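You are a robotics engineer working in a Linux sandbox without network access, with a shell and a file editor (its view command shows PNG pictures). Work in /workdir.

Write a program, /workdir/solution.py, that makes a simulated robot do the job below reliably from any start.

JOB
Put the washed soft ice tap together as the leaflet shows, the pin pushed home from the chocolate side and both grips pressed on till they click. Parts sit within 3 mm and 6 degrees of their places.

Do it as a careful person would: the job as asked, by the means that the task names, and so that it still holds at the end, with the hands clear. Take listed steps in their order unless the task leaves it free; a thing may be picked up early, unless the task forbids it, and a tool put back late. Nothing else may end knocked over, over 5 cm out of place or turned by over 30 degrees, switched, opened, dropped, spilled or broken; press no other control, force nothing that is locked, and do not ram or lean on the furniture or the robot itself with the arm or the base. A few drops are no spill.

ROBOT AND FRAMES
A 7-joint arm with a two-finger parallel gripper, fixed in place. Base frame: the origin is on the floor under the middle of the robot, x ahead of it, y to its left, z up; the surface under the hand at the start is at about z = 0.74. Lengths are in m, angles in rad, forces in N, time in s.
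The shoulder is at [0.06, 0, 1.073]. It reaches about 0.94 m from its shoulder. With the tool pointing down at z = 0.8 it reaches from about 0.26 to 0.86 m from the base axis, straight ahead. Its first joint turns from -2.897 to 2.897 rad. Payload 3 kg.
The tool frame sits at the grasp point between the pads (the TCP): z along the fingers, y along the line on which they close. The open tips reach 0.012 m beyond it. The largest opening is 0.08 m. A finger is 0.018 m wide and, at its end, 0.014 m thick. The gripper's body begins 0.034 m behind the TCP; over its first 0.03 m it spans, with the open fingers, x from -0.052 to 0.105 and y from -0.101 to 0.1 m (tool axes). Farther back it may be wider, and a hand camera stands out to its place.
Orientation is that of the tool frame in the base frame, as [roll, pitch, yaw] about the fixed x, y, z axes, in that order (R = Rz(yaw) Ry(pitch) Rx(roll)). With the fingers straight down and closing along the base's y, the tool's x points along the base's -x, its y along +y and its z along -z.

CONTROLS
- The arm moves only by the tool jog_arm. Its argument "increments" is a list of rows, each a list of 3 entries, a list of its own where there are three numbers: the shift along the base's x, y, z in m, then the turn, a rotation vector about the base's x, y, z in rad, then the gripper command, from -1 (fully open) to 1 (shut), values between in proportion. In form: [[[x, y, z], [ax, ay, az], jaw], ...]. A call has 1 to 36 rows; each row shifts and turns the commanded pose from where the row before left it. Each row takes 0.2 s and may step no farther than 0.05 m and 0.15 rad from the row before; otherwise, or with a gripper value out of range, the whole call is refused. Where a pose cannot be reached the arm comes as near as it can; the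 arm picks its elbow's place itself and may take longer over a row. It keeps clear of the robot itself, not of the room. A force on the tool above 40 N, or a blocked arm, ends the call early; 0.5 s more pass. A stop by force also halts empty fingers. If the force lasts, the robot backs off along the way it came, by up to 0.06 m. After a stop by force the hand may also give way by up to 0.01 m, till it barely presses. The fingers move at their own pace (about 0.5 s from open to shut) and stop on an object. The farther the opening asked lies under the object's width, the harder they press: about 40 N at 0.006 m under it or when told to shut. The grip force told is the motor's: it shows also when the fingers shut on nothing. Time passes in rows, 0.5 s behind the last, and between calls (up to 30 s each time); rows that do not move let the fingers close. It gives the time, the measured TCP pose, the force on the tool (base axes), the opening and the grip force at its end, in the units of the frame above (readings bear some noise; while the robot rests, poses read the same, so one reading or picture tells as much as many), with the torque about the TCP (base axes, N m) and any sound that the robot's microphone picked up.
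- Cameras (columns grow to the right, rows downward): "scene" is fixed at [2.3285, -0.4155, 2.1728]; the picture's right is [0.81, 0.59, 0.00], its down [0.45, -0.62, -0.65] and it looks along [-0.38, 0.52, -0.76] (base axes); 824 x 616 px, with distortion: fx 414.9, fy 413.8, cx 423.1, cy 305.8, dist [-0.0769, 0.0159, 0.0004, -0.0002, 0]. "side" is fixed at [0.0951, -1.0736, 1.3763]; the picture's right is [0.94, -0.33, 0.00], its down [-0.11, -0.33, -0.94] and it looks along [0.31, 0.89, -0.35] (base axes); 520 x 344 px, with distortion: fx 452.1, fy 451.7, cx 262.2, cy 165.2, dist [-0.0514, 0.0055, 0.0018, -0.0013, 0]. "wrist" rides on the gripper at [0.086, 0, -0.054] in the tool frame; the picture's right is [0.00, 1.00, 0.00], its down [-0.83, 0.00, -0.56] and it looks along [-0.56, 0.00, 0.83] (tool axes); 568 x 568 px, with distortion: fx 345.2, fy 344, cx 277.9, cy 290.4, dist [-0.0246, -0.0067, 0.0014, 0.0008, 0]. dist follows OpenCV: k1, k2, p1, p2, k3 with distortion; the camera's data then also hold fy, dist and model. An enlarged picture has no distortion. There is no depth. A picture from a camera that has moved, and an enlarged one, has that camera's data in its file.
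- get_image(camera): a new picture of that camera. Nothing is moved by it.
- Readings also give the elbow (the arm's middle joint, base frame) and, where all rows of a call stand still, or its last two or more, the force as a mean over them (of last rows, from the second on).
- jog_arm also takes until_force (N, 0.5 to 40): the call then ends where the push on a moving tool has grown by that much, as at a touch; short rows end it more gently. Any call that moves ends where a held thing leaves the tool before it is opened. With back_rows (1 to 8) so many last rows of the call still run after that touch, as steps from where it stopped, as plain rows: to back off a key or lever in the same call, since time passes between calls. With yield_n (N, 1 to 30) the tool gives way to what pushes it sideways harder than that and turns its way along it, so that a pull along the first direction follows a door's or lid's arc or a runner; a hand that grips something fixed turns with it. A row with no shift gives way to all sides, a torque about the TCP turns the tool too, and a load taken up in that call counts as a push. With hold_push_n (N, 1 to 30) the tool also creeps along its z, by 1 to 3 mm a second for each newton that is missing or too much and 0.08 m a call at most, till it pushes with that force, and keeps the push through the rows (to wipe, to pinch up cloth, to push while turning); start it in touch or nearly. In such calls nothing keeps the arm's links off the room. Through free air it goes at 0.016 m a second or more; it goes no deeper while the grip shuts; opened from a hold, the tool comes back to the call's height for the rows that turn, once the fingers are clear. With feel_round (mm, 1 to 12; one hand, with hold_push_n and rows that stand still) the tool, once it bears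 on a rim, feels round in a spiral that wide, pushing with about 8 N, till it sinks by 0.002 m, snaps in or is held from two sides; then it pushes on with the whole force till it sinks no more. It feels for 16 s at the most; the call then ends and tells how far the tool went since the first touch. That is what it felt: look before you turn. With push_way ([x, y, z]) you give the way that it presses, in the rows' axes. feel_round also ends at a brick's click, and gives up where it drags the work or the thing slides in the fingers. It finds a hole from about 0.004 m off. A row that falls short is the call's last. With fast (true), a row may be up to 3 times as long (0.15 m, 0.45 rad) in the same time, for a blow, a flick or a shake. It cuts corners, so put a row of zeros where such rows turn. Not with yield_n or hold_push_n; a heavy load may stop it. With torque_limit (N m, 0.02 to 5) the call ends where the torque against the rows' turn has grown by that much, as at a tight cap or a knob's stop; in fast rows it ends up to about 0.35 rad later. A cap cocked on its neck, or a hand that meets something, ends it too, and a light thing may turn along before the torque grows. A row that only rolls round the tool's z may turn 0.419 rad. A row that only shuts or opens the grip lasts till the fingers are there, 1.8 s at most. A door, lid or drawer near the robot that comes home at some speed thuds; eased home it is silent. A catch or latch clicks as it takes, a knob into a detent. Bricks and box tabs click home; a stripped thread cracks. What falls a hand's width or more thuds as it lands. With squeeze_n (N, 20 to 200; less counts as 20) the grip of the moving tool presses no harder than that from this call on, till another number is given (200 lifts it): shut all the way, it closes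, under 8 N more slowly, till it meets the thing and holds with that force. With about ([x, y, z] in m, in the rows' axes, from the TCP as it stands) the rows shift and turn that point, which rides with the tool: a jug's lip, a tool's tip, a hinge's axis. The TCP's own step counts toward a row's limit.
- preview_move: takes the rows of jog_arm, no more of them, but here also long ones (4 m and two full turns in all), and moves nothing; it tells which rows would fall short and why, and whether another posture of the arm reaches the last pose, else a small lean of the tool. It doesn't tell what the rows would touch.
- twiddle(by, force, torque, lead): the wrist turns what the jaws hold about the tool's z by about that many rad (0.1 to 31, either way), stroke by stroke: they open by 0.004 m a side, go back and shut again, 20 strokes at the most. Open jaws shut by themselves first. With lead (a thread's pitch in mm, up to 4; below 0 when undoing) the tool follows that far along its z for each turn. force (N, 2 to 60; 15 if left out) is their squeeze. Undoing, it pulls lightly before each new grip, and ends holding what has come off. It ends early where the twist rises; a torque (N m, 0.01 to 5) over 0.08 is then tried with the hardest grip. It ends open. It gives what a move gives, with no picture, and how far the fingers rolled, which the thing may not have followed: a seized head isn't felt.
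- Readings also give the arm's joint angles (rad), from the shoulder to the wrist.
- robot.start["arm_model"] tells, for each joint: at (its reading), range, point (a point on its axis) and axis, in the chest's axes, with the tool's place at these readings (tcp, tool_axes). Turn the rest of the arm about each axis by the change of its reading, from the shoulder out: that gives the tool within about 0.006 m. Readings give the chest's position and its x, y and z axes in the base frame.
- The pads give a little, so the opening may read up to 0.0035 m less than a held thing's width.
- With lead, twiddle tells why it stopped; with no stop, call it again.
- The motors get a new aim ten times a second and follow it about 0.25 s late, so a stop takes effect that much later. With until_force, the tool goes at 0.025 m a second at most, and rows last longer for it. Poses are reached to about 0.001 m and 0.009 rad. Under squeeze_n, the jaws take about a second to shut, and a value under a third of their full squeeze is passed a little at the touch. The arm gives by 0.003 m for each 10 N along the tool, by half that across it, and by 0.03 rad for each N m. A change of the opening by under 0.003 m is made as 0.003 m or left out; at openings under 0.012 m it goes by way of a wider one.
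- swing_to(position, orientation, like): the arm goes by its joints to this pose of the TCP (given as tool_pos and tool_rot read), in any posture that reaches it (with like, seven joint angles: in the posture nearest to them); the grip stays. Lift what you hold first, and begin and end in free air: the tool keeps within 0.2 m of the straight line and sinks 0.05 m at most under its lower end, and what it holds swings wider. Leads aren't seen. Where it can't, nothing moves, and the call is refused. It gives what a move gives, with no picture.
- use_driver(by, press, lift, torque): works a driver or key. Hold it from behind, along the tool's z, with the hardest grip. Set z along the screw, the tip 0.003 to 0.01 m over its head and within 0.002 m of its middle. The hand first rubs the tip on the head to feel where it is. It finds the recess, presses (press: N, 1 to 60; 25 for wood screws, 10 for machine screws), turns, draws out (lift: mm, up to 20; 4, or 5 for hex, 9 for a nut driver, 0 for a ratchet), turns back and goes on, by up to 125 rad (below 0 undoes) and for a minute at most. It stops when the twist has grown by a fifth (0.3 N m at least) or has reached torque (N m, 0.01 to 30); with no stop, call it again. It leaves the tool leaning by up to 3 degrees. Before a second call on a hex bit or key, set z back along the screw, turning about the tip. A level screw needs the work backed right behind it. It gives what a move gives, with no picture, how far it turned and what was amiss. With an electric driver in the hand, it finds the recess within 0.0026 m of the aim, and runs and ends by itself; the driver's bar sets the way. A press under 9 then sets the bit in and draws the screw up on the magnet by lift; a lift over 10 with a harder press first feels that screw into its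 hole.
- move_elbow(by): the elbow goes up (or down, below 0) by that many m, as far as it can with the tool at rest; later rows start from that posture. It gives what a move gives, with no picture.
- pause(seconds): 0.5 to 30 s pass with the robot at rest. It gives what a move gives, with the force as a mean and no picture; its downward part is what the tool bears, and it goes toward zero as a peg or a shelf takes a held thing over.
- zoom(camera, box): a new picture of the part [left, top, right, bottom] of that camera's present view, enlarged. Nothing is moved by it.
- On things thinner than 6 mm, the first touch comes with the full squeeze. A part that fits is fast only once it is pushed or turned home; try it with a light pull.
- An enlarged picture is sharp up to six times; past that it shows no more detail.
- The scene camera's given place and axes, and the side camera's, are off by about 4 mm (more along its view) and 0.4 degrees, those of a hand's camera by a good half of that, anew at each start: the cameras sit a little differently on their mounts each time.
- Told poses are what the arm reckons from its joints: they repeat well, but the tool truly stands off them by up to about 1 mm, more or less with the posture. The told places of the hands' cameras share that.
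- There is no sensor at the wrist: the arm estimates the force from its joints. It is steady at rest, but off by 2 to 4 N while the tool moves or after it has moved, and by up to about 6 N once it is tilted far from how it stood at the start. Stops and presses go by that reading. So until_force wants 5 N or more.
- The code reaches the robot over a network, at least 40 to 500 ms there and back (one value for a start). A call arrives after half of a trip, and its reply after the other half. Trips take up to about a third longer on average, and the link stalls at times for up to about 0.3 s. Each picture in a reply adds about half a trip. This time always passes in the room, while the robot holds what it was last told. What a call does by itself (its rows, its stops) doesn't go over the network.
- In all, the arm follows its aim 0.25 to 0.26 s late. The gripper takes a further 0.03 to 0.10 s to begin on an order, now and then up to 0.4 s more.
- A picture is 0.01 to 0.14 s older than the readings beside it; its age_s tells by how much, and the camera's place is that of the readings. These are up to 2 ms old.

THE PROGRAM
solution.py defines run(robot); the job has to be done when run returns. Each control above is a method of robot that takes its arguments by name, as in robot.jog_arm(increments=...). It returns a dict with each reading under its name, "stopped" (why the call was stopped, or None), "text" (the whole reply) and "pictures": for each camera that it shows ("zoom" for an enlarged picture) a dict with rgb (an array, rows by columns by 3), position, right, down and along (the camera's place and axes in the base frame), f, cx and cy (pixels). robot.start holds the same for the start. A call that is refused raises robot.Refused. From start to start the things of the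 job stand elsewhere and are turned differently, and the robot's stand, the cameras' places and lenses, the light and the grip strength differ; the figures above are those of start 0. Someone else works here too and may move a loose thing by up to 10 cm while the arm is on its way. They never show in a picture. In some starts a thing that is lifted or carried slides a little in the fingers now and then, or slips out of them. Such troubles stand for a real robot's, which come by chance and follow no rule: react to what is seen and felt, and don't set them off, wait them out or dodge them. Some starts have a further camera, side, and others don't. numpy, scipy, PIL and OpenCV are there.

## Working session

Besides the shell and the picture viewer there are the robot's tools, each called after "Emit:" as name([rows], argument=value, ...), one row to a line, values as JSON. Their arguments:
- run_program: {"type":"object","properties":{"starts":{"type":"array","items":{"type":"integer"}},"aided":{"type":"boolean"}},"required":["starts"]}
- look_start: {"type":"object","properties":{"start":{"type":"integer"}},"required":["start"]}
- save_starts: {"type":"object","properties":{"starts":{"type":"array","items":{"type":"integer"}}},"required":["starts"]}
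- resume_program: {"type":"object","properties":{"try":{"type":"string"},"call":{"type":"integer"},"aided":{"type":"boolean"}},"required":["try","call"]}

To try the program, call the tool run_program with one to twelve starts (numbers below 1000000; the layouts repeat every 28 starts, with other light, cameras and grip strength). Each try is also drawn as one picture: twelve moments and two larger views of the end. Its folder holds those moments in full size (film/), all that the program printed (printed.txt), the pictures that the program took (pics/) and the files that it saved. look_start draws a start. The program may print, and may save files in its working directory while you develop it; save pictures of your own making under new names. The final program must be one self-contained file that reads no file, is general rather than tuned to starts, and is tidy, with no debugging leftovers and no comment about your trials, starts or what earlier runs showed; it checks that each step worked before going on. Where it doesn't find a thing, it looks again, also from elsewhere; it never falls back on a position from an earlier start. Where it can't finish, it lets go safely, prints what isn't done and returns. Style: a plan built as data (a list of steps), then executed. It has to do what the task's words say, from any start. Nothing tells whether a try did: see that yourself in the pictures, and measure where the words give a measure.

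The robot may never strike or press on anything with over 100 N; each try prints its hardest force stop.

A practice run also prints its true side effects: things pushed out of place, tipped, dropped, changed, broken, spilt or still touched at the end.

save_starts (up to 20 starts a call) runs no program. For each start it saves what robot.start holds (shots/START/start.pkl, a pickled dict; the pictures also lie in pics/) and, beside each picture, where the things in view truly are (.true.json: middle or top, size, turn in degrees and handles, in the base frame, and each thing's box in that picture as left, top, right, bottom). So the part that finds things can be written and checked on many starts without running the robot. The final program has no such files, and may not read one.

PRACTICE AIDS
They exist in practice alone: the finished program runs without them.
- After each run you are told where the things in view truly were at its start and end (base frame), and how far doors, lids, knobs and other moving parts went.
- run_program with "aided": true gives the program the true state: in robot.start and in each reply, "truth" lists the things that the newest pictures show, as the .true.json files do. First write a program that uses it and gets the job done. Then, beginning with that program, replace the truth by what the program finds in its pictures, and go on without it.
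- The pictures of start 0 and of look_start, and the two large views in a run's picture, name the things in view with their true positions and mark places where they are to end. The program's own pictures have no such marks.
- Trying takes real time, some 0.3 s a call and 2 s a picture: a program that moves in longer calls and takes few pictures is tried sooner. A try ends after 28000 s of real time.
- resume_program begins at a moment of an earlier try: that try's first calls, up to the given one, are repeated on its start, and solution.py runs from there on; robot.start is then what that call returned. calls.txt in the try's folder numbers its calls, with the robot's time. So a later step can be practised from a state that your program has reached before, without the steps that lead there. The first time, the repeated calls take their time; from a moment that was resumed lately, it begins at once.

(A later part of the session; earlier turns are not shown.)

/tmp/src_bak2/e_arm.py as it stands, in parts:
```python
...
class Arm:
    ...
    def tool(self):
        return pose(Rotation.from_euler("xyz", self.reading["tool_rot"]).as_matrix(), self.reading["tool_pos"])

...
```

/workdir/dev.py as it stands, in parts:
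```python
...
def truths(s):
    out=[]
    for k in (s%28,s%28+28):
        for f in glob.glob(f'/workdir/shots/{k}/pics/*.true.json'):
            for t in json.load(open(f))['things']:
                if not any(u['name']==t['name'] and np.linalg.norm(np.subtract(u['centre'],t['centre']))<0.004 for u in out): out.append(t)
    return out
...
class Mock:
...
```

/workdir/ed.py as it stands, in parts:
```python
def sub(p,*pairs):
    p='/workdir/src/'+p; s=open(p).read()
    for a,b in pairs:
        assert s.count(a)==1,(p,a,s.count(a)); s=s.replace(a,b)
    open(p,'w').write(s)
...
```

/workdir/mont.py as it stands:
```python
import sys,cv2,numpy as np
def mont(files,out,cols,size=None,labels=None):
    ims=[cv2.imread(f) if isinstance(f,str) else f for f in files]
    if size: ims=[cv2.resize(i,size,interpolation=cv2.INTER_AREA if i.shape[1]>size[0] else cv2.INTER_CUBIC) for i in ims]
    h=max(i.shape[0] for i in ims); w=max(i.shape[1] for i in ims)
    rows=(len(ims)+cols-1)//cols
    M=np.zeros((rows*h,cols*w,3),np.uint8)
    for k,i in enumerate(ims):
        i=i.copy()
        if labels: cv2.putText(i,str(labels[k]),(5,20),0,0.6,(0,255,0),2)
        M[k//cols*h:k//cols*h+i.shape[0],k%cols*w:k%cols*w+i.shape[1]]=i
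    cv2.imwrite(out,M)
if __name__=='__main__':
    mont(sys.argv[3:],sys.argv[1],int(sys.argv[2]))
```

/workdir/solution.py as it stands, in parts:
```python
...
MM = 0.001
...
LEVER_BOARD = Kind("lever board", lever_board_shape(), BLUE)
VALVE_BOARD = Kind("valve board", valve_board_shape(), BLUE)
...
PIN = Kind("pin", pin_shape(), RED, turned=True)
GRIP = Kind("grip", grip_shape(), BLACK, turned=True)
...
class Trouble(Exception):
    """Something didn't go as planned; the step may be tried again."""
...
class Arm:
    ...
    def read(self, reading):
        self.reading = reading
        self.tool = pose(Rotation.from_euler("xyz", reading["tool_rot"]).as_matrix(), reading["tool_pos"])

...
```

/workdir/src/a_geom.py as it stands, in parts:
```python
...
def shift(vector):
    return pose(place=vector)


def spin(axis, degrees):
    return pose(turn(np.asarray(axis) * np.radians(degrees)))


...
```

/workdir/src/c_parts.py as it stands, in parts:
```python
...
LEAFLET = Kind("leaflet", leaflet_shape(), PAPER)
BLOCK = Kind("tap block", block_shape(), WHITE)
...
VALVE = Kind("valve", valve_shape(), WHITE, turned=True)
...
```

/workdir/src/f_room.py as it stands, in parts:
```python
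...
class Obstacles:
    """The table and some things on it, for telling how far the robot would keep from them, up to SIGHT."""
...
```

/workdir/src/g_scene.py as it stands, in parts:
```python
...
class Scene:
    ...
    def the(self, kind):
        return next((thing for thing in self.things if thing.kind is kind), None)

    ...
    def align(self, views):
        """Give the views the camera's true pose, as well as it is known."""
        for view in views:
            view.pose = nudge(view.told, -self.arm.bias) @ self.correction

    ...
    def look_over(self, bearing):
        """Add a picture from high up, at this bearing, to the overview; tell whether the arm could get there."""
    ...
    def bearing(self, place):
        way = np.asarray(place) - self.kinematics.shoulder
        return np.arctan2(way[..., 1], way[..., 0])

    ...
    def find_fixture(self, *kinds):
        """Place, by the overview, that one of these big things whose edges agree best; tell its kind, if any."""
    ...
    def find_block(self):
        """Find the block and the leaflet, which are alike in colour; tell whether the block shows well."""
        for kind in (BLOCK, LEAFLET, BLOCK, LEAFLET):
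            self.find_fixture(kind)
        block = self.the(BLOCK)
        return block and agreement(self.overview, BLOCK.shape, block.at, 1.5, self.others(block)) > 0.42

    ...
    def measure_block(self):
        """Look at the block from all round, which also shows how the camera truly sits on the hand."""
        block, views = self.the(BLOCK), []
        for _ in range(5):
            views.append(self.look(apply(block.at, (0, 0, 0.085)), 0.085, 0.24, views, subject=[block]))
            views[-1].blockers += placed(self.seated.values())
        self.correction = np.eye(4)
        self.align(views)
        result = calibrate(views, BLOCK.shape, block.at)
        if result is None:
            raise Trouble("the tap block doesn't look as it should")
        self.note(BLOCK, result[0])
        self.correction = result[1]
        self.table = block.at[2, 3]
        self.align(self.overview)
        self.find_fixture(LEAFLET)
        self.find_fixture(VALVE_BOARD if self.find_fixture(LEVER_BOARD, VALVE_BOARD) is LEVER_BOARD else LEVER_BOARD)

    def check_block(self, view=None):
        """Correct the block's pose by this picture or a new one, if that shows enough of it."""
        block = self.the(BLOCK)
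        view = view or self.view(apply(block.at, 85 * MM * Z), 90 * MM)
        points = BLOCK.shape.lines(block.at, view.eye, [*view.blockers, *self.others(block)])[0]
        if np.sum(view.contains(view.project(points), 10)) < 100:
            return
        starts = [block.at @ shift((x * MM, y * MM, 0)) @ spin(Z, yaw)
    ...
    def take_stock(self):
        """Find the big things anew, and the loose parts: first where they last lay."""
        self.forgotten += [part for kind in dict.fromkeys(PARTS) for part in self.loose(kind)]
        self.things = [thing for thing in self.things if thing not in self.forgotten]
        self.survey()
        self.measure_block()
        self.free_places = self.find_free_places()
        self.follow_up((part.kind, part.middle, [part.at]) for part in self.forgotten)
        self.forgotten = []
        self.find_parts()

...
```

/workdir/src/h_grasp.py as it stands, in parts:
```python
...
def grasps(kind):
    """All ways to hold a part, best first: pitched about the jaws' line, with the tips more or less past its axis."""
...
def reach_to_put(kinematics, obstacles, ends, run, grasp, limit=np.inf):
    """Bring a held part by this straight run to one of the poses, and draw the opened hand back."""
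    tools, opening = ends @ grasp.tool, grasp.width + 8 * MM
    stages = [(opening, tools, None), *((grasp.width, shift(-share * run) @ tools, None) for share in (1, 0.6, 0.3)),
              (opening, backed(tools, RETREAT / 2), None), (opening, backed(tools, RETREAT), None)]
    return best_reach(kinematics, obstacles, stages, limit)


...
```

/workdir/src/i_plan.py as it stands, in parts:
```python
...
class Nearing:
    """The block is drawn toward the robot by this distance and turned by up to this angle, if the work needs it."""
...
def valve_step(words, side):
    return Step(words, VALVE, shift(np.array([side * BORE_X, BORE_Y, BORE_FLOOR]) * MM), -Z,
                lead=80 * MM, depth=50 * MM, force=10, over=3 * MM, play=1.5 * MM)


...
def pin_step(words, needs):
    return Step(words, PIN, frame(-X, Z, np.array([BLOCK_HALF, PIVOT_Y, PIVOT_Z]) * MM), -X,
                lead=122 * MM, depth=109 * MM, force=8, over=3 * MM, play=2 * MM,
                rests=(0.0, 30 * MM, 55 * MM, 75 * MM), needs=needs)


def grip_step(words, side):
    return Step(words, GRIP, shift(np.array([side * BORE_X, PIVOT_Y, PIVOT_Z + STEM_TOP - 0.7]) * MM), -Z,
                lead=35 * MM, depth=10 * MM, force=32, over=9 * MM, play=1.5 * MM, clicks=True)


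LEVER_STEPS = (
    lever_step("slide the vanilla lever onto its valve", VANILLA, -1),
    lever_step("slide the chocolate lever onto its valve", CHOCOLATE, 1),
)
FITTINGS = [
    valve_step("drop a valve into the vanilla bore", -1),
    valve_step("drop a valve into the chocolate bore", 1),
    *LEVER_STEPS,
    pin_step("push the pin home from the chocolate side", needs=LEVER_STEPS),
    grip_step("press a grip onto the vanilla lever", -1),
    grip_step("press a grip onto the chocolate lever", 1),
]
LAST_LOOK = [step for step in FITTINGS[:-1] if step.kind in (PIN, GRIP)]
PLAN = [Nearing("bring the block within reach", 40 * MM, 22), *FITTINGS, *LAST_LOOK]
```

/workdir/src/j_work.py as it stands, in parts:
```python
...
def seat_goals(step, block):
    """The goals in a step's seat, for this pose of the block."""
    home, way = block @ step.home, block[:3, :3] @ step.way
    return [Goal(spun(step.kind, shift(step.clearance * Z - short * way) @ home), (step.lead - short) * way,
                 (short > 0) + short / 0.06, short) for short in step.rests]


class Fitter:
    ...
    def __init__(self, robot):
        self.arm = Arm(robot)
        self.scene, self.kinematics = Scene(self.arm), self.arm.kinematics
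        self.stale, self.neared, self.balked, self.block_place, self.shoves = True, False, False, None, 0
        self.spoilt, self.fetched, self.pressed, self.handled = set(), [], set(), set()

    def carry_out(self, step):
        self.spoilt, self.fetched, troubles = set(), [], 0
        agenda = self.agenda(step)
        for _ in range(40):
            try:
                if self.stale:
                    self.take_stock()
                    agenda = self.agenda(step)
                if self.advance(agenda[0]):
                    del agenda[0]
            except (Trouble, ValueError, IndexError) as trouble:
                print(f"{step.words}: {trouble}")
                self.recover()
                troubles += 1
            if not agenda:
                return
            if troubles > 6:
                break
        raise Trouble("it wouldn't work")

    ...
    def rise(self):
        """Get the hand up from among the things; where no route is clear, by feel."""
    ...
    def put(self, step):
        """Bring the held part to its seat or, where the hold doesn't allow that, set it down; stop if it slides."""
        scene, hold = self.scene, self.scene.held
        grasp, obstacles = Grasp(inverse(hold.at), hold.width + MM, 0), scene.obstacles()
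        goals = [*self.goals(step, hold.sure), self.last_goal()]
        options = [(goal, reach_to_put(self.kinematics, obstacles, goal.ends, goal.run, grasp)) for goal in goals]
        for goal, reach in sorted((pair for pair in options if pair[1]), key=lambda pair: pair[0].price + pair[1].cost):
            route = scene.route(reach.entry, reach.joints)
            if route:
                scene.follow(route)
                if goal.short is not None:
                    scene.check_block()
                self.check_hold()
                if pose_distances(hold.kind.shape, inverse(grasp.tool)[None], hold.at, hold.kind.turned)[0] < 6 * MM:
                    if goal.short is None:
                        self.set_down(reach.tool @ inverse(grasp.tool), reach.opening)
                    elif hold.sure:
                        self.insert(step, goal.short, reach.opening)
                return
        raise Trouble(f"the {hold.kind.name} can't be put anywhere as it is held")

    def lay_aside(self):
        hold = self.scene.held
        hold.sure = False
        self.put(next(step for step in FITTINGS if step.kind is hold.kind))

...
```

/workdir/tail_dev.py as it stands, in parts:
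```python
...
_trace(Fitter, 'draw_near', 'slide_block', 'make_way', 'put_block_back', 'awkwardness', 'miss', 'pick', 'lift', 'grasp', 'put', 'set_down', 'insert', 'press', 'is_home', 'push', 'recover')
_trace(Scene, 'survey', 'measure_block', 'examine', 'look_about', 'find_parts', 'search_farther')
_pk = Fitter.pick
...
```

View /workdir/v/c.png

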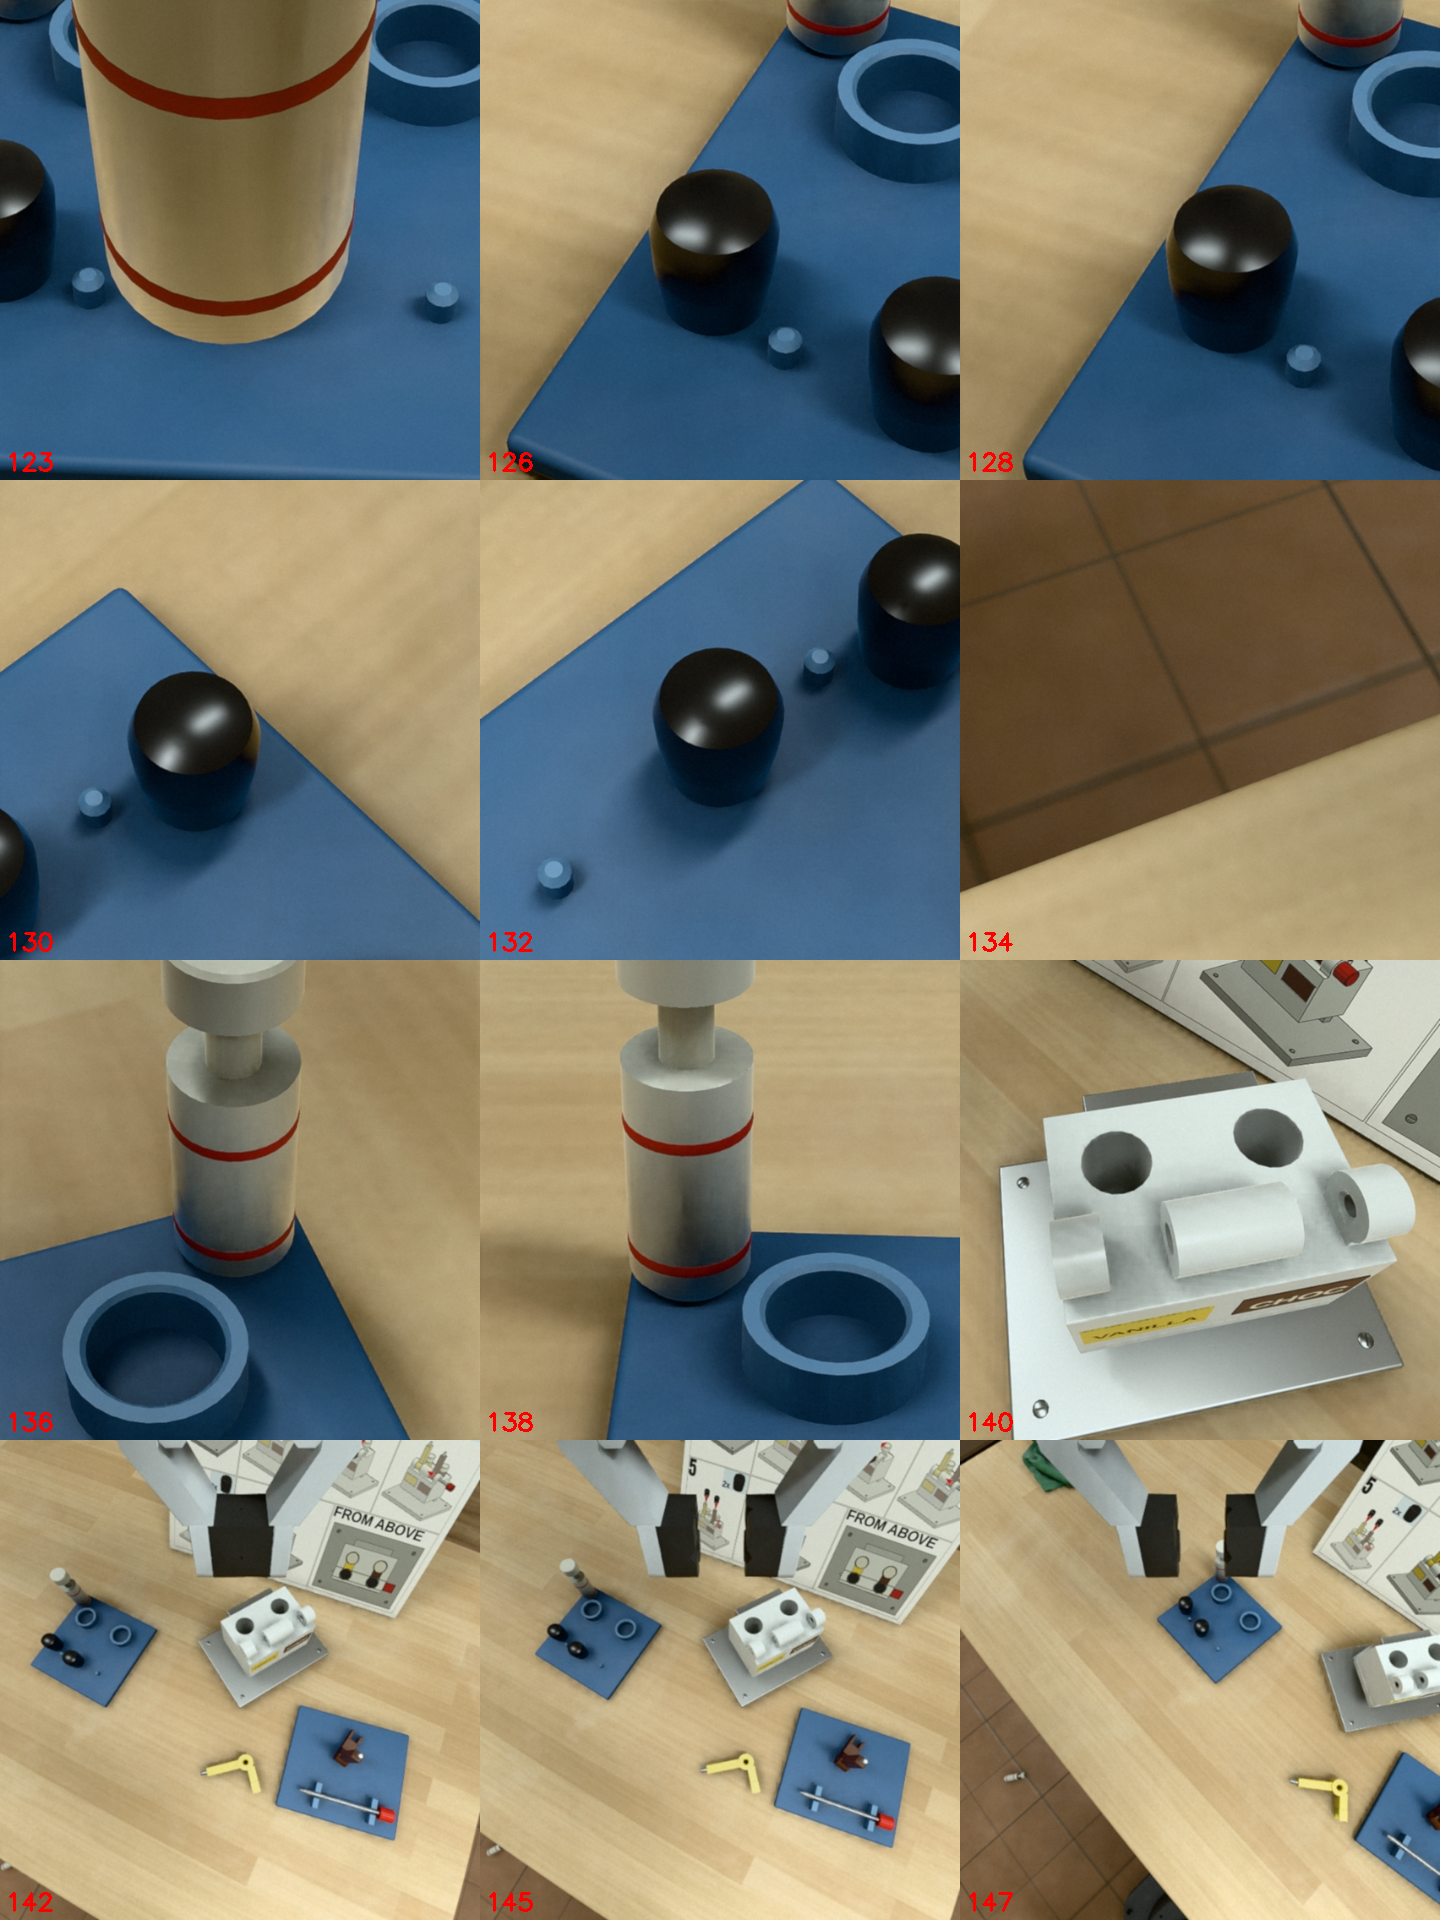

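```bash
cd /workdir && grep -H "no longer where" runs/0[23]*/printed.txt | sed 's#runs/##; s#/printed.txt##' | cut -c1-150; ls -d runs/0[23]* | wc -l; grep -n "def survey" -A24 src/g_scene.py | head -5; grep -n "def take_stock" src/*.py
```

```text
021_start0:push the pin home from the chocolate side: the tap block is no longer where it was
021_start0:push the pin home from the chocolate side: the tap block is no longer where it was
021_start0:push the pin home from the chocolate side: the tap block is no longer where it was
021_start0:push the pin home from the chocolate side: the tap block is no longer where it was
021_start18:push the pin home from the chocolate side: the tap block is no longer where it was
021_start18:push the pin home from the chocolate side: the tap block is no longer where it was
021_start18:push the pin home from the chocolate side: the tap block is no longer where it was
021_start18:push the pin home from the chocolate side: the tap block is no longer where it was
021_start18:push the pin home from the chocolate side: the tap block is no longer where it was
021_start18:push the pin home from the chocolate side: the tap block is no longer where it was
023_start33:drop a valve into the vanilla bore: the tap block is no longer where it was
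023_start34:drop a valve into the chocolate bore: the valve is no longer where it was
023_start40:press a grip onto the chocolate lever: the grip is no longer where it was
024_start48:drop a valve into the vanilla bore: the tap block is no longer where it was
025_start56:press a grip onto the vanilla lever: the grip is no longer where it was
025_start58:drop a valve into the chocolate bore: the valve is no longer where it was
025_start67:press a grip onto the chocolate lever: the grip is no longer where it was
025_start68:drop a valve into the vanilla bore: the tap block is no longer where it was
025_start69:slide the chocolate lever onto its valve: the chocolate lever is no longer where it was
025_start74:drop a valve into the vanilla bore: the tap block is no longer where it was
027_start16:drop a valve into the vanilla bore: the tap block is no longer where it was
027_start16:drop a valve into the chocolate bore: the valve is no longer where it was
027_start17:drop a valve into the vanilla bore: the valve is no longer where it was
027_start2:drop a valve into the vanilla bore: the valve is no longer where it was
028_start10:drop a valve into the vanilla bore: the tap block is no longer where it was
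028_start19:slide the chocolate lever onto its valve: the chocolate lever is no longer where it was
029_start14:press a grip onto the chocolate lever: the grip is no longer where it was
029_start18:drop a valve into the vanilla bore: the valve is no longer where it was
029_start21:drop a valve into the vanilla bore: the tap block is no longer where it was
030_start5:drop a valve into the vanilla bore: the valve is no longer where it was
034_start110:drop a valve into the vanilla bore: the tap block is no longer where it was
034_start110:drop a valve into the chocolate bore: the valve is no longer where it was
034_start111:slide the chocolate lever onto its valve: the tap block is no longer where it was
037_start207:drop a valve into the vanilla bore: the tap block is no longer where it was
037_start210:press a grip onto the vanilla lever: the grip is no longer where it was
038_start212:drop a valve into the vanilla bore: the tap block is no longer where it was
148
229:    def survey(self):
230-        """Look the table over till the block is found, and then to both sides of it."""
231-        first = self.bearing(self.the(BLOCK).middle) if self.free_places else self.first_bearing()
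232-        self.overview, self.wary = [], True
233-        self.surveys += 1
src/g_scene.py:351:    def take_stock(self):
src/j_work.py:94:    def take_stock(self):
```

```bash
cd /workdir && cat > t70.py <<'E'
from dev import *
for n in range(28):
    T={t['name']:t for t in truths(n)}
    b=T['soft ice tap block']; m=Mock(n); K=m.K
    c=np.array(b['centre']); yaw=[v for k,v in b.items() if 'turn' in k or 'yaw' in k][0]
    at=shift(np.r_[c[:2],0.74])@spin(Z,yaw)
    things=[(BLOCK.shape,at)]
    if 'soft ice tap leaflet' in T:
        l=T['soft ice tap leaflet']; ly=[v for k,v in l.items() if 'turn' in k or 'yaw' in k][0]
        things.append((LEAFLET.shape,shift(np.r_[l['centre'][:2],0.74])@spin(Z,ly)))
    out=[]
    for step in FITTINGS[:2]:
        ob=Obstacles(0.74,things); g=seat_goals(step,at)[0]; lim=20; best=None
        for gr in grasps(VALVE):
            if gr.cost<lim-0.3:
                r=reach_to_put(K,ob,g.ends,g.run,gr,lim-gr.cost)
                if r: lim=gr.cost+r.cost; best=gr
        out.append((round(lim,1), best and best.tool[:3,2].round(2).tolist()))
        things.append((VALVE.shape,at@step.home))
    print(n, round(np.linalg.norm(c[:2]),2), yaw, len(things), out, flush=True)
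E
python3 t70.py
```

```text
0 0.66 -161.0 3 [(np.float64(0.1), [0.5, 0.0, -0.87]), (np.float64(0.1), [0.5, 0.0, -0.87])]
1 0.74 54.0 3 [(np.float64(0.1), [0.5, 0.0, -0.87]), (np.float64(0.1), [0.5, 0.0, -0.87])]
2 0.76 27.0 3 [(np.float64(0.1), [0.5, 0.0, -0.87]), (np.float64(0.1), [0.5, 0.0, -0.87])]
3 0.59 62.0 3 [(np.float64(0.1), [0.5, 0.0, -0.87]), (np.float64(0.1), [0.5, 0.0, -0.87])]
4 0.66 -76.0 3 [(np.float64(0.1), [0.5, 0.0, -0.87]), (np.float64(0.1), [0.5, 0.0, -0.87])]
5 0.76 -151.0 3 [(np.float64(0.1), [0.5, 0.0, -0.87]), (np.float64(0.1), [0.5, 0.0, -0.87])]
6 0.73 -108.0 3 [(np.float64(0.1), [0.5, 0.0, -0.87]), (np.float64(0.1), [0.5, 0.0, -0.87])]
7 0.78 -149.0 3 [(np.float64(0.1), [0.5, 0.0, -0.87]), (np.float64(0.1), [0.5, 0.0, -0.87])]
8 0.65 119.0 3 [(np.float64(0.1), [0.5, 0.0, -0.87]), (np.float64(0.1), [0.5, 0.0, -0.87])]
9 0.68 179.0 3 [(np.float64(0.1), [0.5, 0.0, -0.87]), (np.float64(0.1), [0.5, 0.0, -0.87])]
10 0.7 116.0 3 [(np.float64(0.1), [0.5, 0.0, -0.87]), (np.float64(0.1), [0.5, 0.0, -0.87])]
11 0.72 127.0 3 [(np.float64(0.1), [0.5, 0.0, -0.87]), (np.float64(0.1), [0.5, 0.0, -0.87])]
12 0.82 -175.0 3 [(np.float64(0.1), [0.5, 0.0, -0.87]), (np.float64(0.1), [0.5, 0.0, -0.87])]
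13 0.62 179.0 3 [(np.float64(0.1), [0.5, 0.0, -0.87]), (np.float64(0.1), [0.5, 0.0, -0.87])]
14 0.76 -50.0 3 [(np.float64(0.1), [0.5, 0.0, -0.87]), (np.float64(0.1), [0.5, 0.0, -0.87])]
15 0.83 119.0 3 [(np.float64(0.1), [0.5, 0.0, -0.87]), (np.float64(0.1), [0.5, 0.0, -0.87])]
16 0.77 -10.0 3 [(np.float64(0.1), [0.5, 0.0, -0.87]), (np.float64(0.1), [0.5, 0.0, -0.87])]
17 0.7 -167.0 3 [(np.float64(0.1), [0.5, 0.0, -0.87]), (np.float64(0.1), [0.5, 0.0, -0.87])]
18 0.83 116.0 3 [(np.float64(0.1), [0.5, 0.0, -0.87]), (np.float64(0.1), [0.5, 0.0, -0.87])]
19 0.68 -166.0 3 [(np.float64(0.1), [0.5, 0.0, -0.87]), (np.float64(0.1), [0.5, 0.0, -0.87])]
20 0.67 -120.0 3 [(np.float64(0.1), [0.5, 0.0, -0.87]), (np.float64(0.1), [0.5, 0.0, -0.87])]
21 0.63 -16.0 3 [(np.float64(0.1), [0.5, 0.0, -0.87]), (np.float64(0.1), [0.5, 0.0, -0.87])]
22 0.64 -63.0 3 [(np.float64(0.1), [0.5, 0.0, -0.87]), (np.float64(0.1), [0.5, 0.0, -0.87])]
23 0.73 154.0 3 [(np.float64(0.1), [0.5, 0.0, -0.87]), (np.float64(0.1), [0.5, 0.0, -0.87])]
24 0.72 -175.0 3 [(np.float64(0.1), [0.5, 0.0, -0.87]), (np.float64(0.1), [0.5, 0.0, -0.87])]
25 0.69 -159.0 3 [(np.float64(0.1), [0.5, 0.0, -0.87]), (np.float64(0.1), [0.5, 0.0, -0.87])]
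26 0.67 58.0 3 [(np.float64(0.1), [0.5, 0.0, -0.87]), (np.float64(0.1), [0.5, 0.0, -0.87])]
27 0.7 -68.0 3 [(np.float64(0.1), [0.5, 0.0, -0.87]), (np.float64(0.1), [0.5, 0.0, -0.87])]
```

```bash
cd /workdir && cat ed.py && python3 - <<'E'
from ed import *
sub('i_plan.py',
('''LEVER_STEPS = (
''','''VALVE_STEPS = (
    valve_step("drop a valve into the vanilla bore", -1),
    valve_step("drop a valve into the chocolate bore", 1),
)
NEARING = Nearing("bring the block within reach", 40 * MM, 22)
LEVER_STEPS = (
'''),
('''FITTINGS = [
    valve_step("drop a valve into the vanilla bore", -1),
    valve_step("drop a valve into the chocolate bore", 1),
    *LEVER_STEPS,
    pin_step("push the pin home from the chocolate side", needs=LEVER_STEPS),
    grip_step("press a grip onto the vanilla lever", -1),
    grip_step("press a grip onto the chocolate lever", 1),
]
LAST_LOOK = [step for step in FITTINGS[:-1] if step.kind in (PIN, GRIP)]
PLAN = [Nearing("bring the block within reach", 40 * MM, 22), *FITTINGS, *LAST_LOOK]
''','''PIN_STEP = pin_step("push the pin home from the chocolate side", needs=LEVER_STEPS)
GRIP_STEPS = (
    grip_step("press a grip onto the vanilla lever", -1),
    grip_step("press a grip onto the chocolate lever", 1),
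)
LAST_LOOK = (PIN_STEP, GRIP_STEPS[0])
PLAN = [*VALVE_STEPS, NEARING, *LEVER_STEPS, PIN_STEP, *GRIP_STEPS, *LAST_LOOK]
FITTINGS = [step for step in dict.fromkeys(PLAN) if step is not NEARING]
'''))
sub('g_scene.py',
('''        self.align(self.overview)
        self.find_fixture(LEAFLET)
        self.find_fixture(VALVE_BOARD if self.find_fixture(LEVER_BOARD, VALVE_BOARD) is LEVER_BOARD else LEVER_BOARD)
''','''        self.align(self.overview)

    def follow_block(self):
        """Find the block anew near where it stood; it is looked at from the sides, past what the fingers hold."""
        middle, self.overview = self.bearing(self.the(BLOCK).middle), []
        for side in (0.2, -0.2):
            self.look_over(middle + side)
        if not (self.overview and self.find_block()):
            raise Trouble("the tap block isn't near where it was")
        self.measure_block()
'''),
('''        self.measure_block()
        self.free_places =''','''        self.measure_block()
        self.find_fixture(LEAFLET)
        self.find_fixture(VALVE_BOARD if self.find_fixture(LEVER_BOARD, VALVE_BOARD) is LEVER_BOARD else LEVER_BOARD)
        self.free_places ='''))
sub('j_work.py',
('''        self.spoilt, self.fetched, self.pressed, self.handled = set(), [], set(), set()
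''','''        self.spoilt, self.fetched, self.pressed, self.handled, self.followed = set(), [], set(), set(), False
'''),
('''        self.spoilt, self.fetched, troubles = set(), [], 0
''','''        self.spoilt, self.fetched, self.followed, troubles = set(), [], False, 0
'''),
('''                if goal.short is not None:
                    scene.check_block()
''','''                if goal.short is not None and not self.block_stands(step):
                    return
'''),
('''    def lay_aside(self):
''','''    def block_stands(self, step):
        """Tell whether the block is where it was. As the hand is full, at first only the block is sought anew."""
        try:
            self.scene.check_block()
            return True
        except Trouble as trouble:
            if self.followed:
                raise
            print(f"{step.words}: {trouble}")
        self.followed = True
        self.rise()
        self.scene.follow_block()
        return False

    def lay_aside(self):
'''))
E
sed -i "s/'look_about', 'find_parts'/'follow_block', 'look_about', 'find_parts'/" tail_dev.py; ./build.sh tail_spy.py tail_dev.py; python3 -c "
import ast;ast.parse(open('/workdir/solution.py').read())"; python3 -c "
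from dev import *
print([s.words for s in PLAN]); print(len(FITTINGS))"
```

```text
def sub(p,*pairs):
    p='/workdir/src/'+p; s=open(p).read()
    for a,b in pairs:
        assert s.count(a)==1,(p,a,s.count(a)); s=s.replace(a,b)
    open(p,'w').write(s)
def between(p,a,b,new):
    p='/workdir/src/'+p; s=open(p).read(); assert s.count(a)==1,(a,s.count(a)); i=s.index(a); j=s.index(b,i) if b else len(s)
    open(p,'w').write(s[:i]+new+s[j:])
2505 solution.py
['drop a valve into the vanilla bore', 'drop a valve into the chocolate bore', 'bring the block within reach', 'slide the vanilla lever onto its valve', 'slide the chocolate lever onto its valve', 'push the pin home from the chocolate side', 'press a grip onto the vanilla lever', 'press a grip onto the chocolate lever', 'push the pin home from the chocolate side', 'press a grip onto the vanilla lever']
7
```

Emit:
run_program(starts=[212,207,110,74,68,48,33,127,130,124,113,114], aided=true)

```text
start 212: the program ran to its end; ended at 568 s after 276 calls; force stops 0; side effects: none; picture: runs/039_start212/film.png
truly, at the start (base frame, m): soft ice tap block middle [0.699, 0.321, 0.8], turned -10.0 degrees; draw valve middle [0.65, 0.572, 0.789], turned -72.0 degrees; vanilla lever middle [0.497, 0.223, 0.748], turned -35.0 degrees; draw valve middle [0.593, 0.464, 0.789], turned -92.0 degrees; chocolate lever middle [0.607, 0.085, 0.789], turned -103.0 degrees; pivot pin middle [0.535, 0.064, 0.762], turned -81.0 degrees; lever grip middle [0.554, 0.52, 0.764], turned 102.0 degrees; lever grip middle [0.563, 0.568, 0.764], turned 2.0 degrees; lever board middle [0.578, 0.076, 0.752], turned -81.0 degrees
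truly, at the end (base frame, m): soft ice tap block middle [0.663, 0.32, 0.8], turned -33.0 degrees; draw valve middle [0.694, 0.314, 0.827], turned -102.0 degrees; vanilla lever middle [0.637, 0.33, 0.877], turned -33.0 degrees; draw valve middle [0.646, 0.345, 0.827], turned -85.0 degrees; chocolate lever middle [0.684, 0.299, 0.877], turned -33.0 degrees; pivot pin middle [0.658, 0.297, 0.848], turned -33.0 degrees; lever grip middle [0.628, 0.317, 0.92], turned 78.0 degrees; lever grip middle [0.675, 0.286, 0.92], turned -66.0 degrees; soft ice tap leaflet middle [0.926, 0.296, 0.873], turned -85.0 degrees; valve board middle [0.587, 0.512, 0.751], turned -93.0 degrees; lever board middle [0.578, 0.076, 0.752], turned -81.0 degrees
press a grip onto the chocolate lever: the grip is no longer where it was
calls 276 cpu 93 real 698

start 207: the program ran to its end; ended at 520 s after 238 calls; force stops 0; side effects: none; picture: runs/039_start207/film.png
truly, at the start (base frame, m): soft ice tap block middle [0.387, 0.611, 0.8], turned 127.0 degrees; draw valve middle [0.218, 0.744, 0.789], turned -145.0 degrees; vanilla lever middle [0.498, 0.442, 0.789], turned -135.0 degrees; draw valve middle [0.039, 0.682, 0.752], turned 137.0 degrees; chocolate lever middle [0.507, 0.485, 0.789], turned 40.0 degrees; pivot pin middle [0.462, 0.37, 0.762], turned -45.0 degrees; lever grip middle [0.122, 0.742, 0.764], turned -94.0 degrees; lever grip middle [0.308, 0.732, 0.752], turned 149.0 degrees
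truly, at the end (base frame, m): soft ice tap block middle [0.387, 0.611, 0.8], turned 127.0 degrees; draw valve middle [0.394, 0.582, 0.827], turned -139.0 degrees; vanilla lever middle [0.408, 0.592, 0.877], turned 127.0 degrees; draw valve middle [0.361, 0.626, 0.827], turned 13.0 degrees; chocolate lever middle [0.376, 0.637, 0.877], turned 127.0 degrees; pivot pin middle [0.4, 0.63, 0.848], turned 126.0 degrees; lever grip middle [0.421, 0.601, 0.92], turned 3.0 degrees; lever grip middle [0.388, 0.646, 0.92], turned 167.0 degrees; soft ice tap leaflet middle [0.569, 0.795, 0.873], turned -44.0 degrees; lever board middle [0.49, 0.406, 0.752], turned -45.0 degrees; valve board middle [0.198, 0.714, 0.751], turned -45.0 degrees
calls 238 cpu 99 real 660

start 110: the program ran to its end; ended at 577 s after 277 calls; force stops 0; side effects: none; picture: runs/039_start110/film.png
truly, at the start (base frame, m): soft ice tap block middle [0.658, 0.144, 0.8], turned 58.0 degrees; draw valve middle [0.712, 0.396, 0.752], turned 92.0 degrees; vanilla lever middle [0.626, -0.009, 0.789], turned 162.0 degrees; draw valve middle [0.63, 0.482, 0.752], turned 2.0 degrees; chocolate lever middle [0.668, -0.097, 0.789], turned -2.0 degrees; pivot pin middle [0.551, -0.081, 0.762], turned -90.0 degrees; lever grip middle [0.471, 0.23, 0.752], turned -53.0 degrees; lever grip middle [0.552, 0.415, 0.764], turned -137.0 degrees; valve board middle [0.595, 0.365, 0.751], turned -90.0 degrees
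truly, at the end (base frame, m): soft ice tap block middle [0.607, 0.175, 0.8], turned 56.0 degrees; draw valve middle [0.613, 0.205, 0.827], turned -105.0 degrees; vanilla lever middle [0.596, 0.149, 0.877], turned 55.0 degrees; draw valve middle [0.581, 0.159, 0.827], turned 101.0 degrees; chocolate lever middle [0.627, 0.195, 0.877], turned 56.0 degrees; pivot pin middle [0.629, 0.169, 0.848], turned 56.0 degrees; lever grip middle [0.64, 0.186, 0.92], turned 163.0 degrees; lever grip middle [0.609, 0.14, 0.92], turned -118.0 degrees; soft ice tap leaflet middle [0.916, 0.213, 0.873], turned -94.0 degrees; lever board middle [0.595, -0.075, 0.752], turned -90.0 degrees; valve board middle [0.595, 0.365, 0.751], turned -90.0 degrees
drop a valve into the vanilla bore: the tap block is no longer where it was
calls 276 cpu 85 real 705

start 74: the program ran to its end; ended at 1188 s after 440 calls; force stops 0; side effects: none; picture: runs/039_start74/film.png
truly, at the start (base frame, m): soft ice tap block middle [0.409, 0.722, 0.8], turned 116.0 degrees; draw valve middle [0.097, 0.847, 0.752], turned -135.0 degrees; vanilla lever middle [0.509, 0.546, 0.789], turned 84.0 degrees; draw valve middle [0.082, 0.728, 0.752], turned -45.0 degrees; chocolate lever middle [0.412, 0.545, 0.779], turned 49.0 degrees; pivot pin middle [0.479, 0.436, 0.762], turned -52.0 degrees; lever grip middle [0.183, 0.719, 0.764], turned -70.0 degrees; lever grip middle [0.201, 0.772, 0.764], turned 94.0 degrees
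truly, at the end (base frame, m): soft ice tap block middle [0.41, 0.673, 0.8], turned 144.0 degrees; draw valve middle [0.38, 0.679, 0.827], turned -157.0 degrees; vanilla lever middle [0.435, 0.661, 0.877], turned 144.0 degrees; draw valve middle [0.425, 0.647, 0.827], turned -115.0 degrees; chocolate lever middle [0.391, 0.693, 0.877], turned 144.0 degrees; pivot pin middle [0.416, 0.695, 0.848], turned 144.0 degrees; lever grip middle [0.368, 0.793, 0.752], turned -34.0 degrees; lever grip middle [0.445, 0.674, 0.92], turned -60.0 degrees; lever board middle [0.511, 0.468, 0.752], turned -52.0 degrees
press a grip onto the chocolate lever: a move ended early: the held thing left the tool; the commanded pose is now the measured one
press a grip onto the chocolate lever: the grip can't be taken where it lies
press a grip onto the chocolate lever: the grip can't be taken where it lies
press a grip onto the chocolate lever: the grip can't be taken where it lies
press a grip onto the chocolate lever: the grip can't be taken where it lies
press a grip onto the chocolate lever: the grip can't be taken where it lies
press a grip onto the chocolate lever: the grip can't be taken where it lies
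Not done: press a grip onto the chocolate lever
calls 440 cpu 704 real 1622

start 68: the program ran to its end; ended at 532 s after 240 calls; force stops 0; side effects: none; picture: runs/039_start68/film.png
truly, at the start (base frame, m): soft ice tap block middle [0.464, 0.672, 0.8], turned -175.0 degrees; draw valve middle [0.184, 0.822, 0.779], turned -147.0 degrees; vanilla lever middle [0.522, 0.509, 0.789], turned -31.0 degrees; draw valve middle [0.273, 0.626, 0.752], turned -138.0 degrees; chocolate lever middle [0.587, 0.443, 0.789], turned 138.0 degrees; pivot pin middle [0.517, 0.403, 0.762], turned -45.0 degrees; lever grip middle [0.218, 0.756, 0.764], turned 117.0 degrees; lever grip middle [0.178, 0.712, 0.764], turned -107.0 degrees
truly, at the end (base frame, m): soft ice tap block middle [0.464, 0.672, 0.8], turned -175.0 degrees; draw valve middle [0.493, 0.662, 0.827], turned -152.0 degrees; vanilla lever middle [0.491, 0.68, 0.877], turned -175.0 degrees; draw valve middle [0.438, 0.658, 0.827], turned -82.0 degrees; chocolate lever middle [0.436, 0.675, 0.877], turned -175.0 degrees; pivot pin middle [0.454, 0.693, 0.849], turned -175.0 degrees; lever grip middle [0.49, 0.696, 0.92], turned 53.0 degrees; lever grip middle [0.435, 0.691, 0.92], turned -83.0 degrees; soft ice tap leaflet middle [0.629, 0.833, 0.873], turned -48.0 degrees; lever board middle [0.545, 0.439, 0.752], turned -45.0 degrees; valve board middle [0.234, 0.749, 0.751], turned -47.0 degrees
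calls 239 cpu 66 real 643

start 48: the program ran to its end; ended at 447 s after 218 calls; force stops 0; side effects: none; picture: runs/039_start48/film.png
truly, at the start (base frame, m): soft ice tap block middle [0.394, 0.542, 0.8], turned -120.0 degrees; draw valve middle [0.246, 0.573, 0.752], turned 141.0 degrees; vanilla lever middle [0.594, 0.471, 0.789], turned -49.0 degrees; draw valve middle [0.329, 0.671, 0.789], turned 145.0 degrees; chocolate lever middle [0.637, 0.413, 0.789], turned -56.0 degrees; pivot pin middle [0.557, 0.362, 0.762], turned -50.0 degrees; lever grip middle [0.365, 0.723, 0.764], turned -43.0 degrees; lever grip middle [0.222, 0.689, 0.764], turned -158.0 degrees
truly, at the end (base frame, m): soft ice tap block middle [0.394, 0.542, 0.8], turned -120.0 degrees; draw valve middle [0.39, 0.511, 0.827], turned 7.0 degrees; vanilla lever middle [0.403, 0.569, 0.877], turned -121.0 degrees; draw valve middle [0.419, 0.56, 0.827], turned -126.0 degrees; chocolate lever middle [0.375, 0.52, 0.877], turned -121.0 degrees; pivot pin middle [0.371, 0.546, 0.849], turned -120.0 degrees; lever grip middle [0.361, 0.528, 0.92], turned -25.0 degrees; lever grip middle [0.389, 0.577, 0.92], turned -80.0 degrees; valve board middle [0.269, 0.714, 0.751], turned -45.0 degrees; lever board middle [0.587, 0.395, 0.752], turned -50.0 degrees; soft ice tap leaflet middle [0.61, 0.815, 0.873], turned -49.0 degrees
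calls 218 cpu 70 real 584

start 33: the program ran to its end; ended at 511 s after 234 calls; force stops 0; side effects: none; picture: runs/039_start33/film.png
truly, at the start (base frame, m): soft ice tap block middle [0.438, 0.616, 0.8], turned -151.0 degrees; draw valve middle [0.295, 0.561, 0.752], turned 45.0 degrees; vanilla lever middle [0.57, 0.43, 0.789], turned -3.0 degrees; draw valve middle [0.173, 0.722, 0.789], turned 27.0 degrees; chocolate lever middle [0.515, 0.397, 0.789], turned -172.0 degrees; pivot pin middle [0.51, 0.329, 0.762], turned -49.0 degrees; lever grip middle [0.178, 0.656, 0.764], turned -157.0 degrees; lever grip middle [0.235, 0.677, 0.764], turned -116.0 degrees
truly, at the end (base frame, m): soft ice tap block middle [0.438, 0.616, 0.8], turned -151.0 degrees; draw valve middle [0.419, 0.592, 0.827], turned 178.0 degrees; vanilla lever middle [0.46, 0.634, 0.877], turned -152.0 degrees; draw valve middle [0.468, 0.619, 0.827], turned 116.0 degrees; chocolate lever middle [0.411, 0.607, 0.877], turned -151.0 degrees; pivot pin middle [0.42, 0.631, 0.848], turned -151.0 degrees; lever grip middle [0.403, 0.621, 0.92], turned -119.0 degrees; lever grip middle [0.452, 0.648, 0.92], turned 121.0 degrees; soft ice tap leaflet middle [0.587, 0.78, 0.873], turned -43.0 degrees; valve board middle [0.233, 0.679, 0.751], turned -45.0 degrees; lever board middle [0.54, 0.363, 0.752], turned -49.0 degrees
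calls 234 cpu 63 real 620

start 127: the program ran to its end; ended at 541 s after 253 calls; force stops 0; side effects: none; picture: runs/039_start127/film.png
truly, at the start (base frame, m): soft ice tap block middle [0.526, 0.644, 0.8], turned 119.0 degrees; draw valve middle [0.308, 0.839, 0.789], turned -81.0 degrees; vanilla lever middle [0.57, 0.458, 0.789], turned -93.0 degrees; draw valve middle [0.326, 0.716, 0.789], turned -53.0 degrees; chocolate lever middle [0.641, 0.436, 0.789], turned 97.0 degrees; pivot pin middle [0.592, 0.379, 0.762], turned -37.0 degrees; lever grip middle [0.388, 0.685, 0.752], turned -133.0 degrees; lever grip middle [0.129, 0.777, 0.752], turned 66.0 degrees; lever board middle [0.614, 0.418, 0.752], turned -37.0 degrees
truly, at the end (base frame, m): soft ice tap block middle [0.521, 0.61, 0.8], turned 129.0 degrees; draw valve middle [0.494, 0.625, 0.827], turned -110.0 degrees; vanilla lever middle [0.543, 0.592, 0.877], turned 128.0 degrees; draw valve middle [0.529, 0.581, 0.827], turned -64.0 degrees; chocolate lever middle [0.508, 0.635, 0.877], turned 128.0 degrees; pivot pin middle [0.533, 0.63, 0.848], turned 128.0 degrees; lever grip middle [0.521, 0.645, 0.92], turned -122.0 degrees; lever grip middle [0.555, 0.602, 0.92], turned 138.0 degrees; lever board middle [0.614, 0.418, 0.752], turned -37.0 degrees; soft ice tap leaflet middle [0.655, 0.85, 0.873], turned -49.0 degrees; valve board middle [0.304, 0.75, 0.751], turned -45.0 degrees
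calls 253 cpu 84 real 680

start 130: the program ran to its end; ended at 997 s after 437 calls; force stops 0; side effects: none; picture: runs/039_start130/film.png
truly, at the start (base frame, m): soft ice tap block middle [0.409, 0.722, 0.8], turned 116.0 degrees; draw valve middle [0.097, 0.847, 0.752], turned -135.0 degrees; vanilla lever middle [0.51, 0.546, 0.789], turned 84.0 degrees; draw valve middle [0.082, 0.728, 0.752], turned -45.0 degrees; chocolate lever middle [0.412, 0.545, 0.779], turned 49.0 degrees; pivot pin middle [0.48, 0.436, 0.762], turned -52.0 degrees; lever grip middle [0.183, 0.719, 0.764], turned -70.0 degrees; lever grip middle [0.201, 0.772, 0.764], turned 94.0 degrees
truly, at the end (base frame, m): soft ice tap block middle [0.406, 0.689, 0.8], turned 137.0 degrees; draw valve middle [0.377, 0.7, 0.827], turned -165.0 degrees; vanilla lever middle [0.43, 0.674, 0.877], turned 137.0 degrees; draw valve middle [0.418, 0.661, 0.827], turned 56.0 degrees; chocolate lever middle [0.389, 0.712, 0.877], turned 137.0 degrees; pivot pin middle [0.415, 0.71, 0.848], turned 137.0 degrees; lever grip middle [0.4, 0.724, 0.92], turned -32.0 degrees; lever grip middle [0.441, 0.685, 0.92], turned -47.0 degrees; soft ice tap leaflet middle [0.55, 0.886, 0.873], turned -49.0 degrees; valve board middle [0.198, 0.785, 0.751], turned -45.0 degrees; lever board middle [0.511, 0.468, 0.752], turned -52.0 degrees
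drop a valve into the vanilla bore: the valve is no longer where it was
drop a valve into the chocolate bore: a move ended early: the held thing left the tool; the commanded pose is now the measured one
push the pin home from the chocolate side: a move ended early: the held thing left the tool; the commanded pose is now the measured one
calls 437 cpu 187 real 1016

start 124: the program ran to its end; ended at 524 s after 240 calls; force stops 0; side effects: none; picture: runs/039_start124/film.png
truly, at the start (base frame, m): soft ice tap block middle [0.464, 0.672, 0.8], turned -175.0 degrees; draw valve middle [0.183, 0.822, 0.779], turned -147.0 degrees; vanilla lever middle [0.522, 0.51, 0.789], turned -31.0 degrees; draw valve middle [0.273, 0.626, 0.752], turned -138.0 degrees; chocolate lever middle [0.587, 0.443, 0.789], turned 138.0 degrees; pivot pin middle [0.517, 0.403, 0.762], turned -45.0 degrees; lever grip middle [0.218, 0.756, 0.764], turned 117.0 degrees; lever grip middle [0.178, 0.712, 0.764], turned -107.0 degrees; lever board middle [0.544, 0.439, 0.752], turned -45.0 degrees
truly, at the end (base frame, m): soft ice tap block middle [0.464, 0.672, 0.8], turned -175.0 degrees; draw valve middle [0.493, 0.662, 0.827], turned -150.0 degrees; vanilla lever middle [0.492, 0.681, 0.877], turned -176.0 degrees; draw valve middle [0.438, 0.658, 0.827], turned -75.0 degrees; chocolate lever middle [0.435, 0.676, 0.877], turned -175.0 degrees; pivot pin middle [0.454, 0.693, 0.848], turned -175.0 degrees; lever grip middle [0.491, 0.697, 0.92], turned 82.0 degrees; lever grip middle [0.434, 0.692, 0.92], turned -11.0 degrees; soft ice tap leaflet middle [0.628, 0.833, 0.873], turned -48.0 degrees; lever board middle [0.544, 0.439, 0.752], turned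 -45.0 degrees; valve board middle [0.234, 0.749, 0.751], turned -47.0 degrees
calls 239 cpu 68 real 646

start 113: the program ran to its end; ended at 1703 s after 767 calls; force stops 0; side effects: none; picture: runs/039_start113/film.png
truly, at the start (base frame, m): soft ice tap block middle [0.365, 0.644, 0.8], turned 54.0 degrees; draw valve middle [0.071, 0.759, 0.752], turned -136.0 degrees; vanilla lever middle [0.505, 0.454, 0.789], turned -55.0 degrees; draw valve middle [0.309, 0.764, 0.752], turned -45.0 degrees; chocolate lever middle [0.574, 0.434, 0.789], turned -139.0 degrees; pivot pin middle [0.473, 0.377, 0.762], turned -55.0 degrees; lever grip middle [0.145, 0.694, 0.764], turned -110.0 degrees; lever grip middle [0.197, 0.643, 0.764], turned -98.0 degrees; lever board middle [0.506, 0.407, 0.752], turned -55.0 degrees
truly, at the end (base frame, m): soft ice tap block middle [0.351, 0.604, 0.8], turned 33.0 degrees; draw valve middle [0.321, 0.599, 0.827], turned 120.0 degrees; vanilla lever middle [0.33, 0.584, 0.877], turned 32.0 degrees; draw valve middle [0.369, 0.63, 0.827], turned 43.0 degrees; chocolate lever middle [0.378, 0.614, 0.877], turned 32.0 degrees; pivot pin middle [0.37, 0.589, 0.848], turned 32.0 degrees; lever grip middle [0.339, 0.57, 0.92], turned -6.0 degrees; lever grip middle [0.386, 0.6, 0.92], turned -51.0 degrees; valve board middle [0.197, 0.714, 0.751], turned -45.0 degrees; soft ice tap leaflet middle [0.582, 0.778, 0.873], turned -40.0 degrees; lever board middle [0.507, 0.407, 0.752], turned -55.0 degrees
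drop a valve into the vanilla bore: the fingers missed the valve
drop a valve into the chocolate bore: a move ended early: the held thing left the tool; the commanded pose is now the measured one
drop a valve into the chocolate bore: the fingers missed the valve
drop a valve into the chocolate bore: the fingers missed the valve
drop a valve into the chocolate bore: the valve can't be taken where it lies
push the pin home from the chocolate side: the pin won't go in as it is held
calls 767 cpu 336 real 1614

start 114: the program ran to its end; ended at 642 s after 288 calls; force stops 0; side effects: none; picture: runs/039_start114/film.png
truly, at the start (base frame, m): soft ice tap block middle [0.438, 0.626, 0.8], turned 27.0 degrees; draw valve middle [0.148, 0.822, 0.752], turned 39.0 degrees; vanilla lever middle [0.483, 0.561, 0.759], turned 133.0 degrees; draw valve middle [0.245, 0.734, 0.789], turned 38.0 degrees; chocolate lever middle [0.626, 0.455, 0.789], turned 68.0 degrees; pivot pin middle [0.517, 0.403, 0.762], turned -45.0 degrees; lever grip middle [0.114, 0.739, 0.752], turned -43.0 degrees; lever grip middle [0.177, 0.694, 0.764], turned 127.0 degrees; lever board middle [0.544, 0.439, 0.752], turned -45.0 degrees
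truly, at the end (base frame, m): soft ice tap block middle [0.438, 0.626, 0.8], turned 27.0 degrees; draw valve middle [0.458, 0.649, 0.827], turned 30.0 degrees; vanilla lever middle [0.415, 0.608, 0.877], turned 26.0 degrees; draw valve middle [0.408, 0.625, 0.827], turned 125.0 degrees; chocolate lever middle [0.465, 0.633, 0.877], turned 26.0 degrees; pivot pin middle [0.454, 0.61, 0.848], turned 27.0 degrees; lever grip middle [0.472, 0.619, 0.92], turned -72.0 degrees; lever grip middle [0.422, 0.593, 0.92], turned -167.0 degrees; lever board middle [0.546, 0.439, 0.752], turned -45.0 degrees; soft ice tap leaflet middle [0.565, 0.873, 0.873], turned -49.0 degrees; valve board middle [0.239, 0.735, 0.751], turned -58.0 degrees
calls 287 cpu 103 real 720
```

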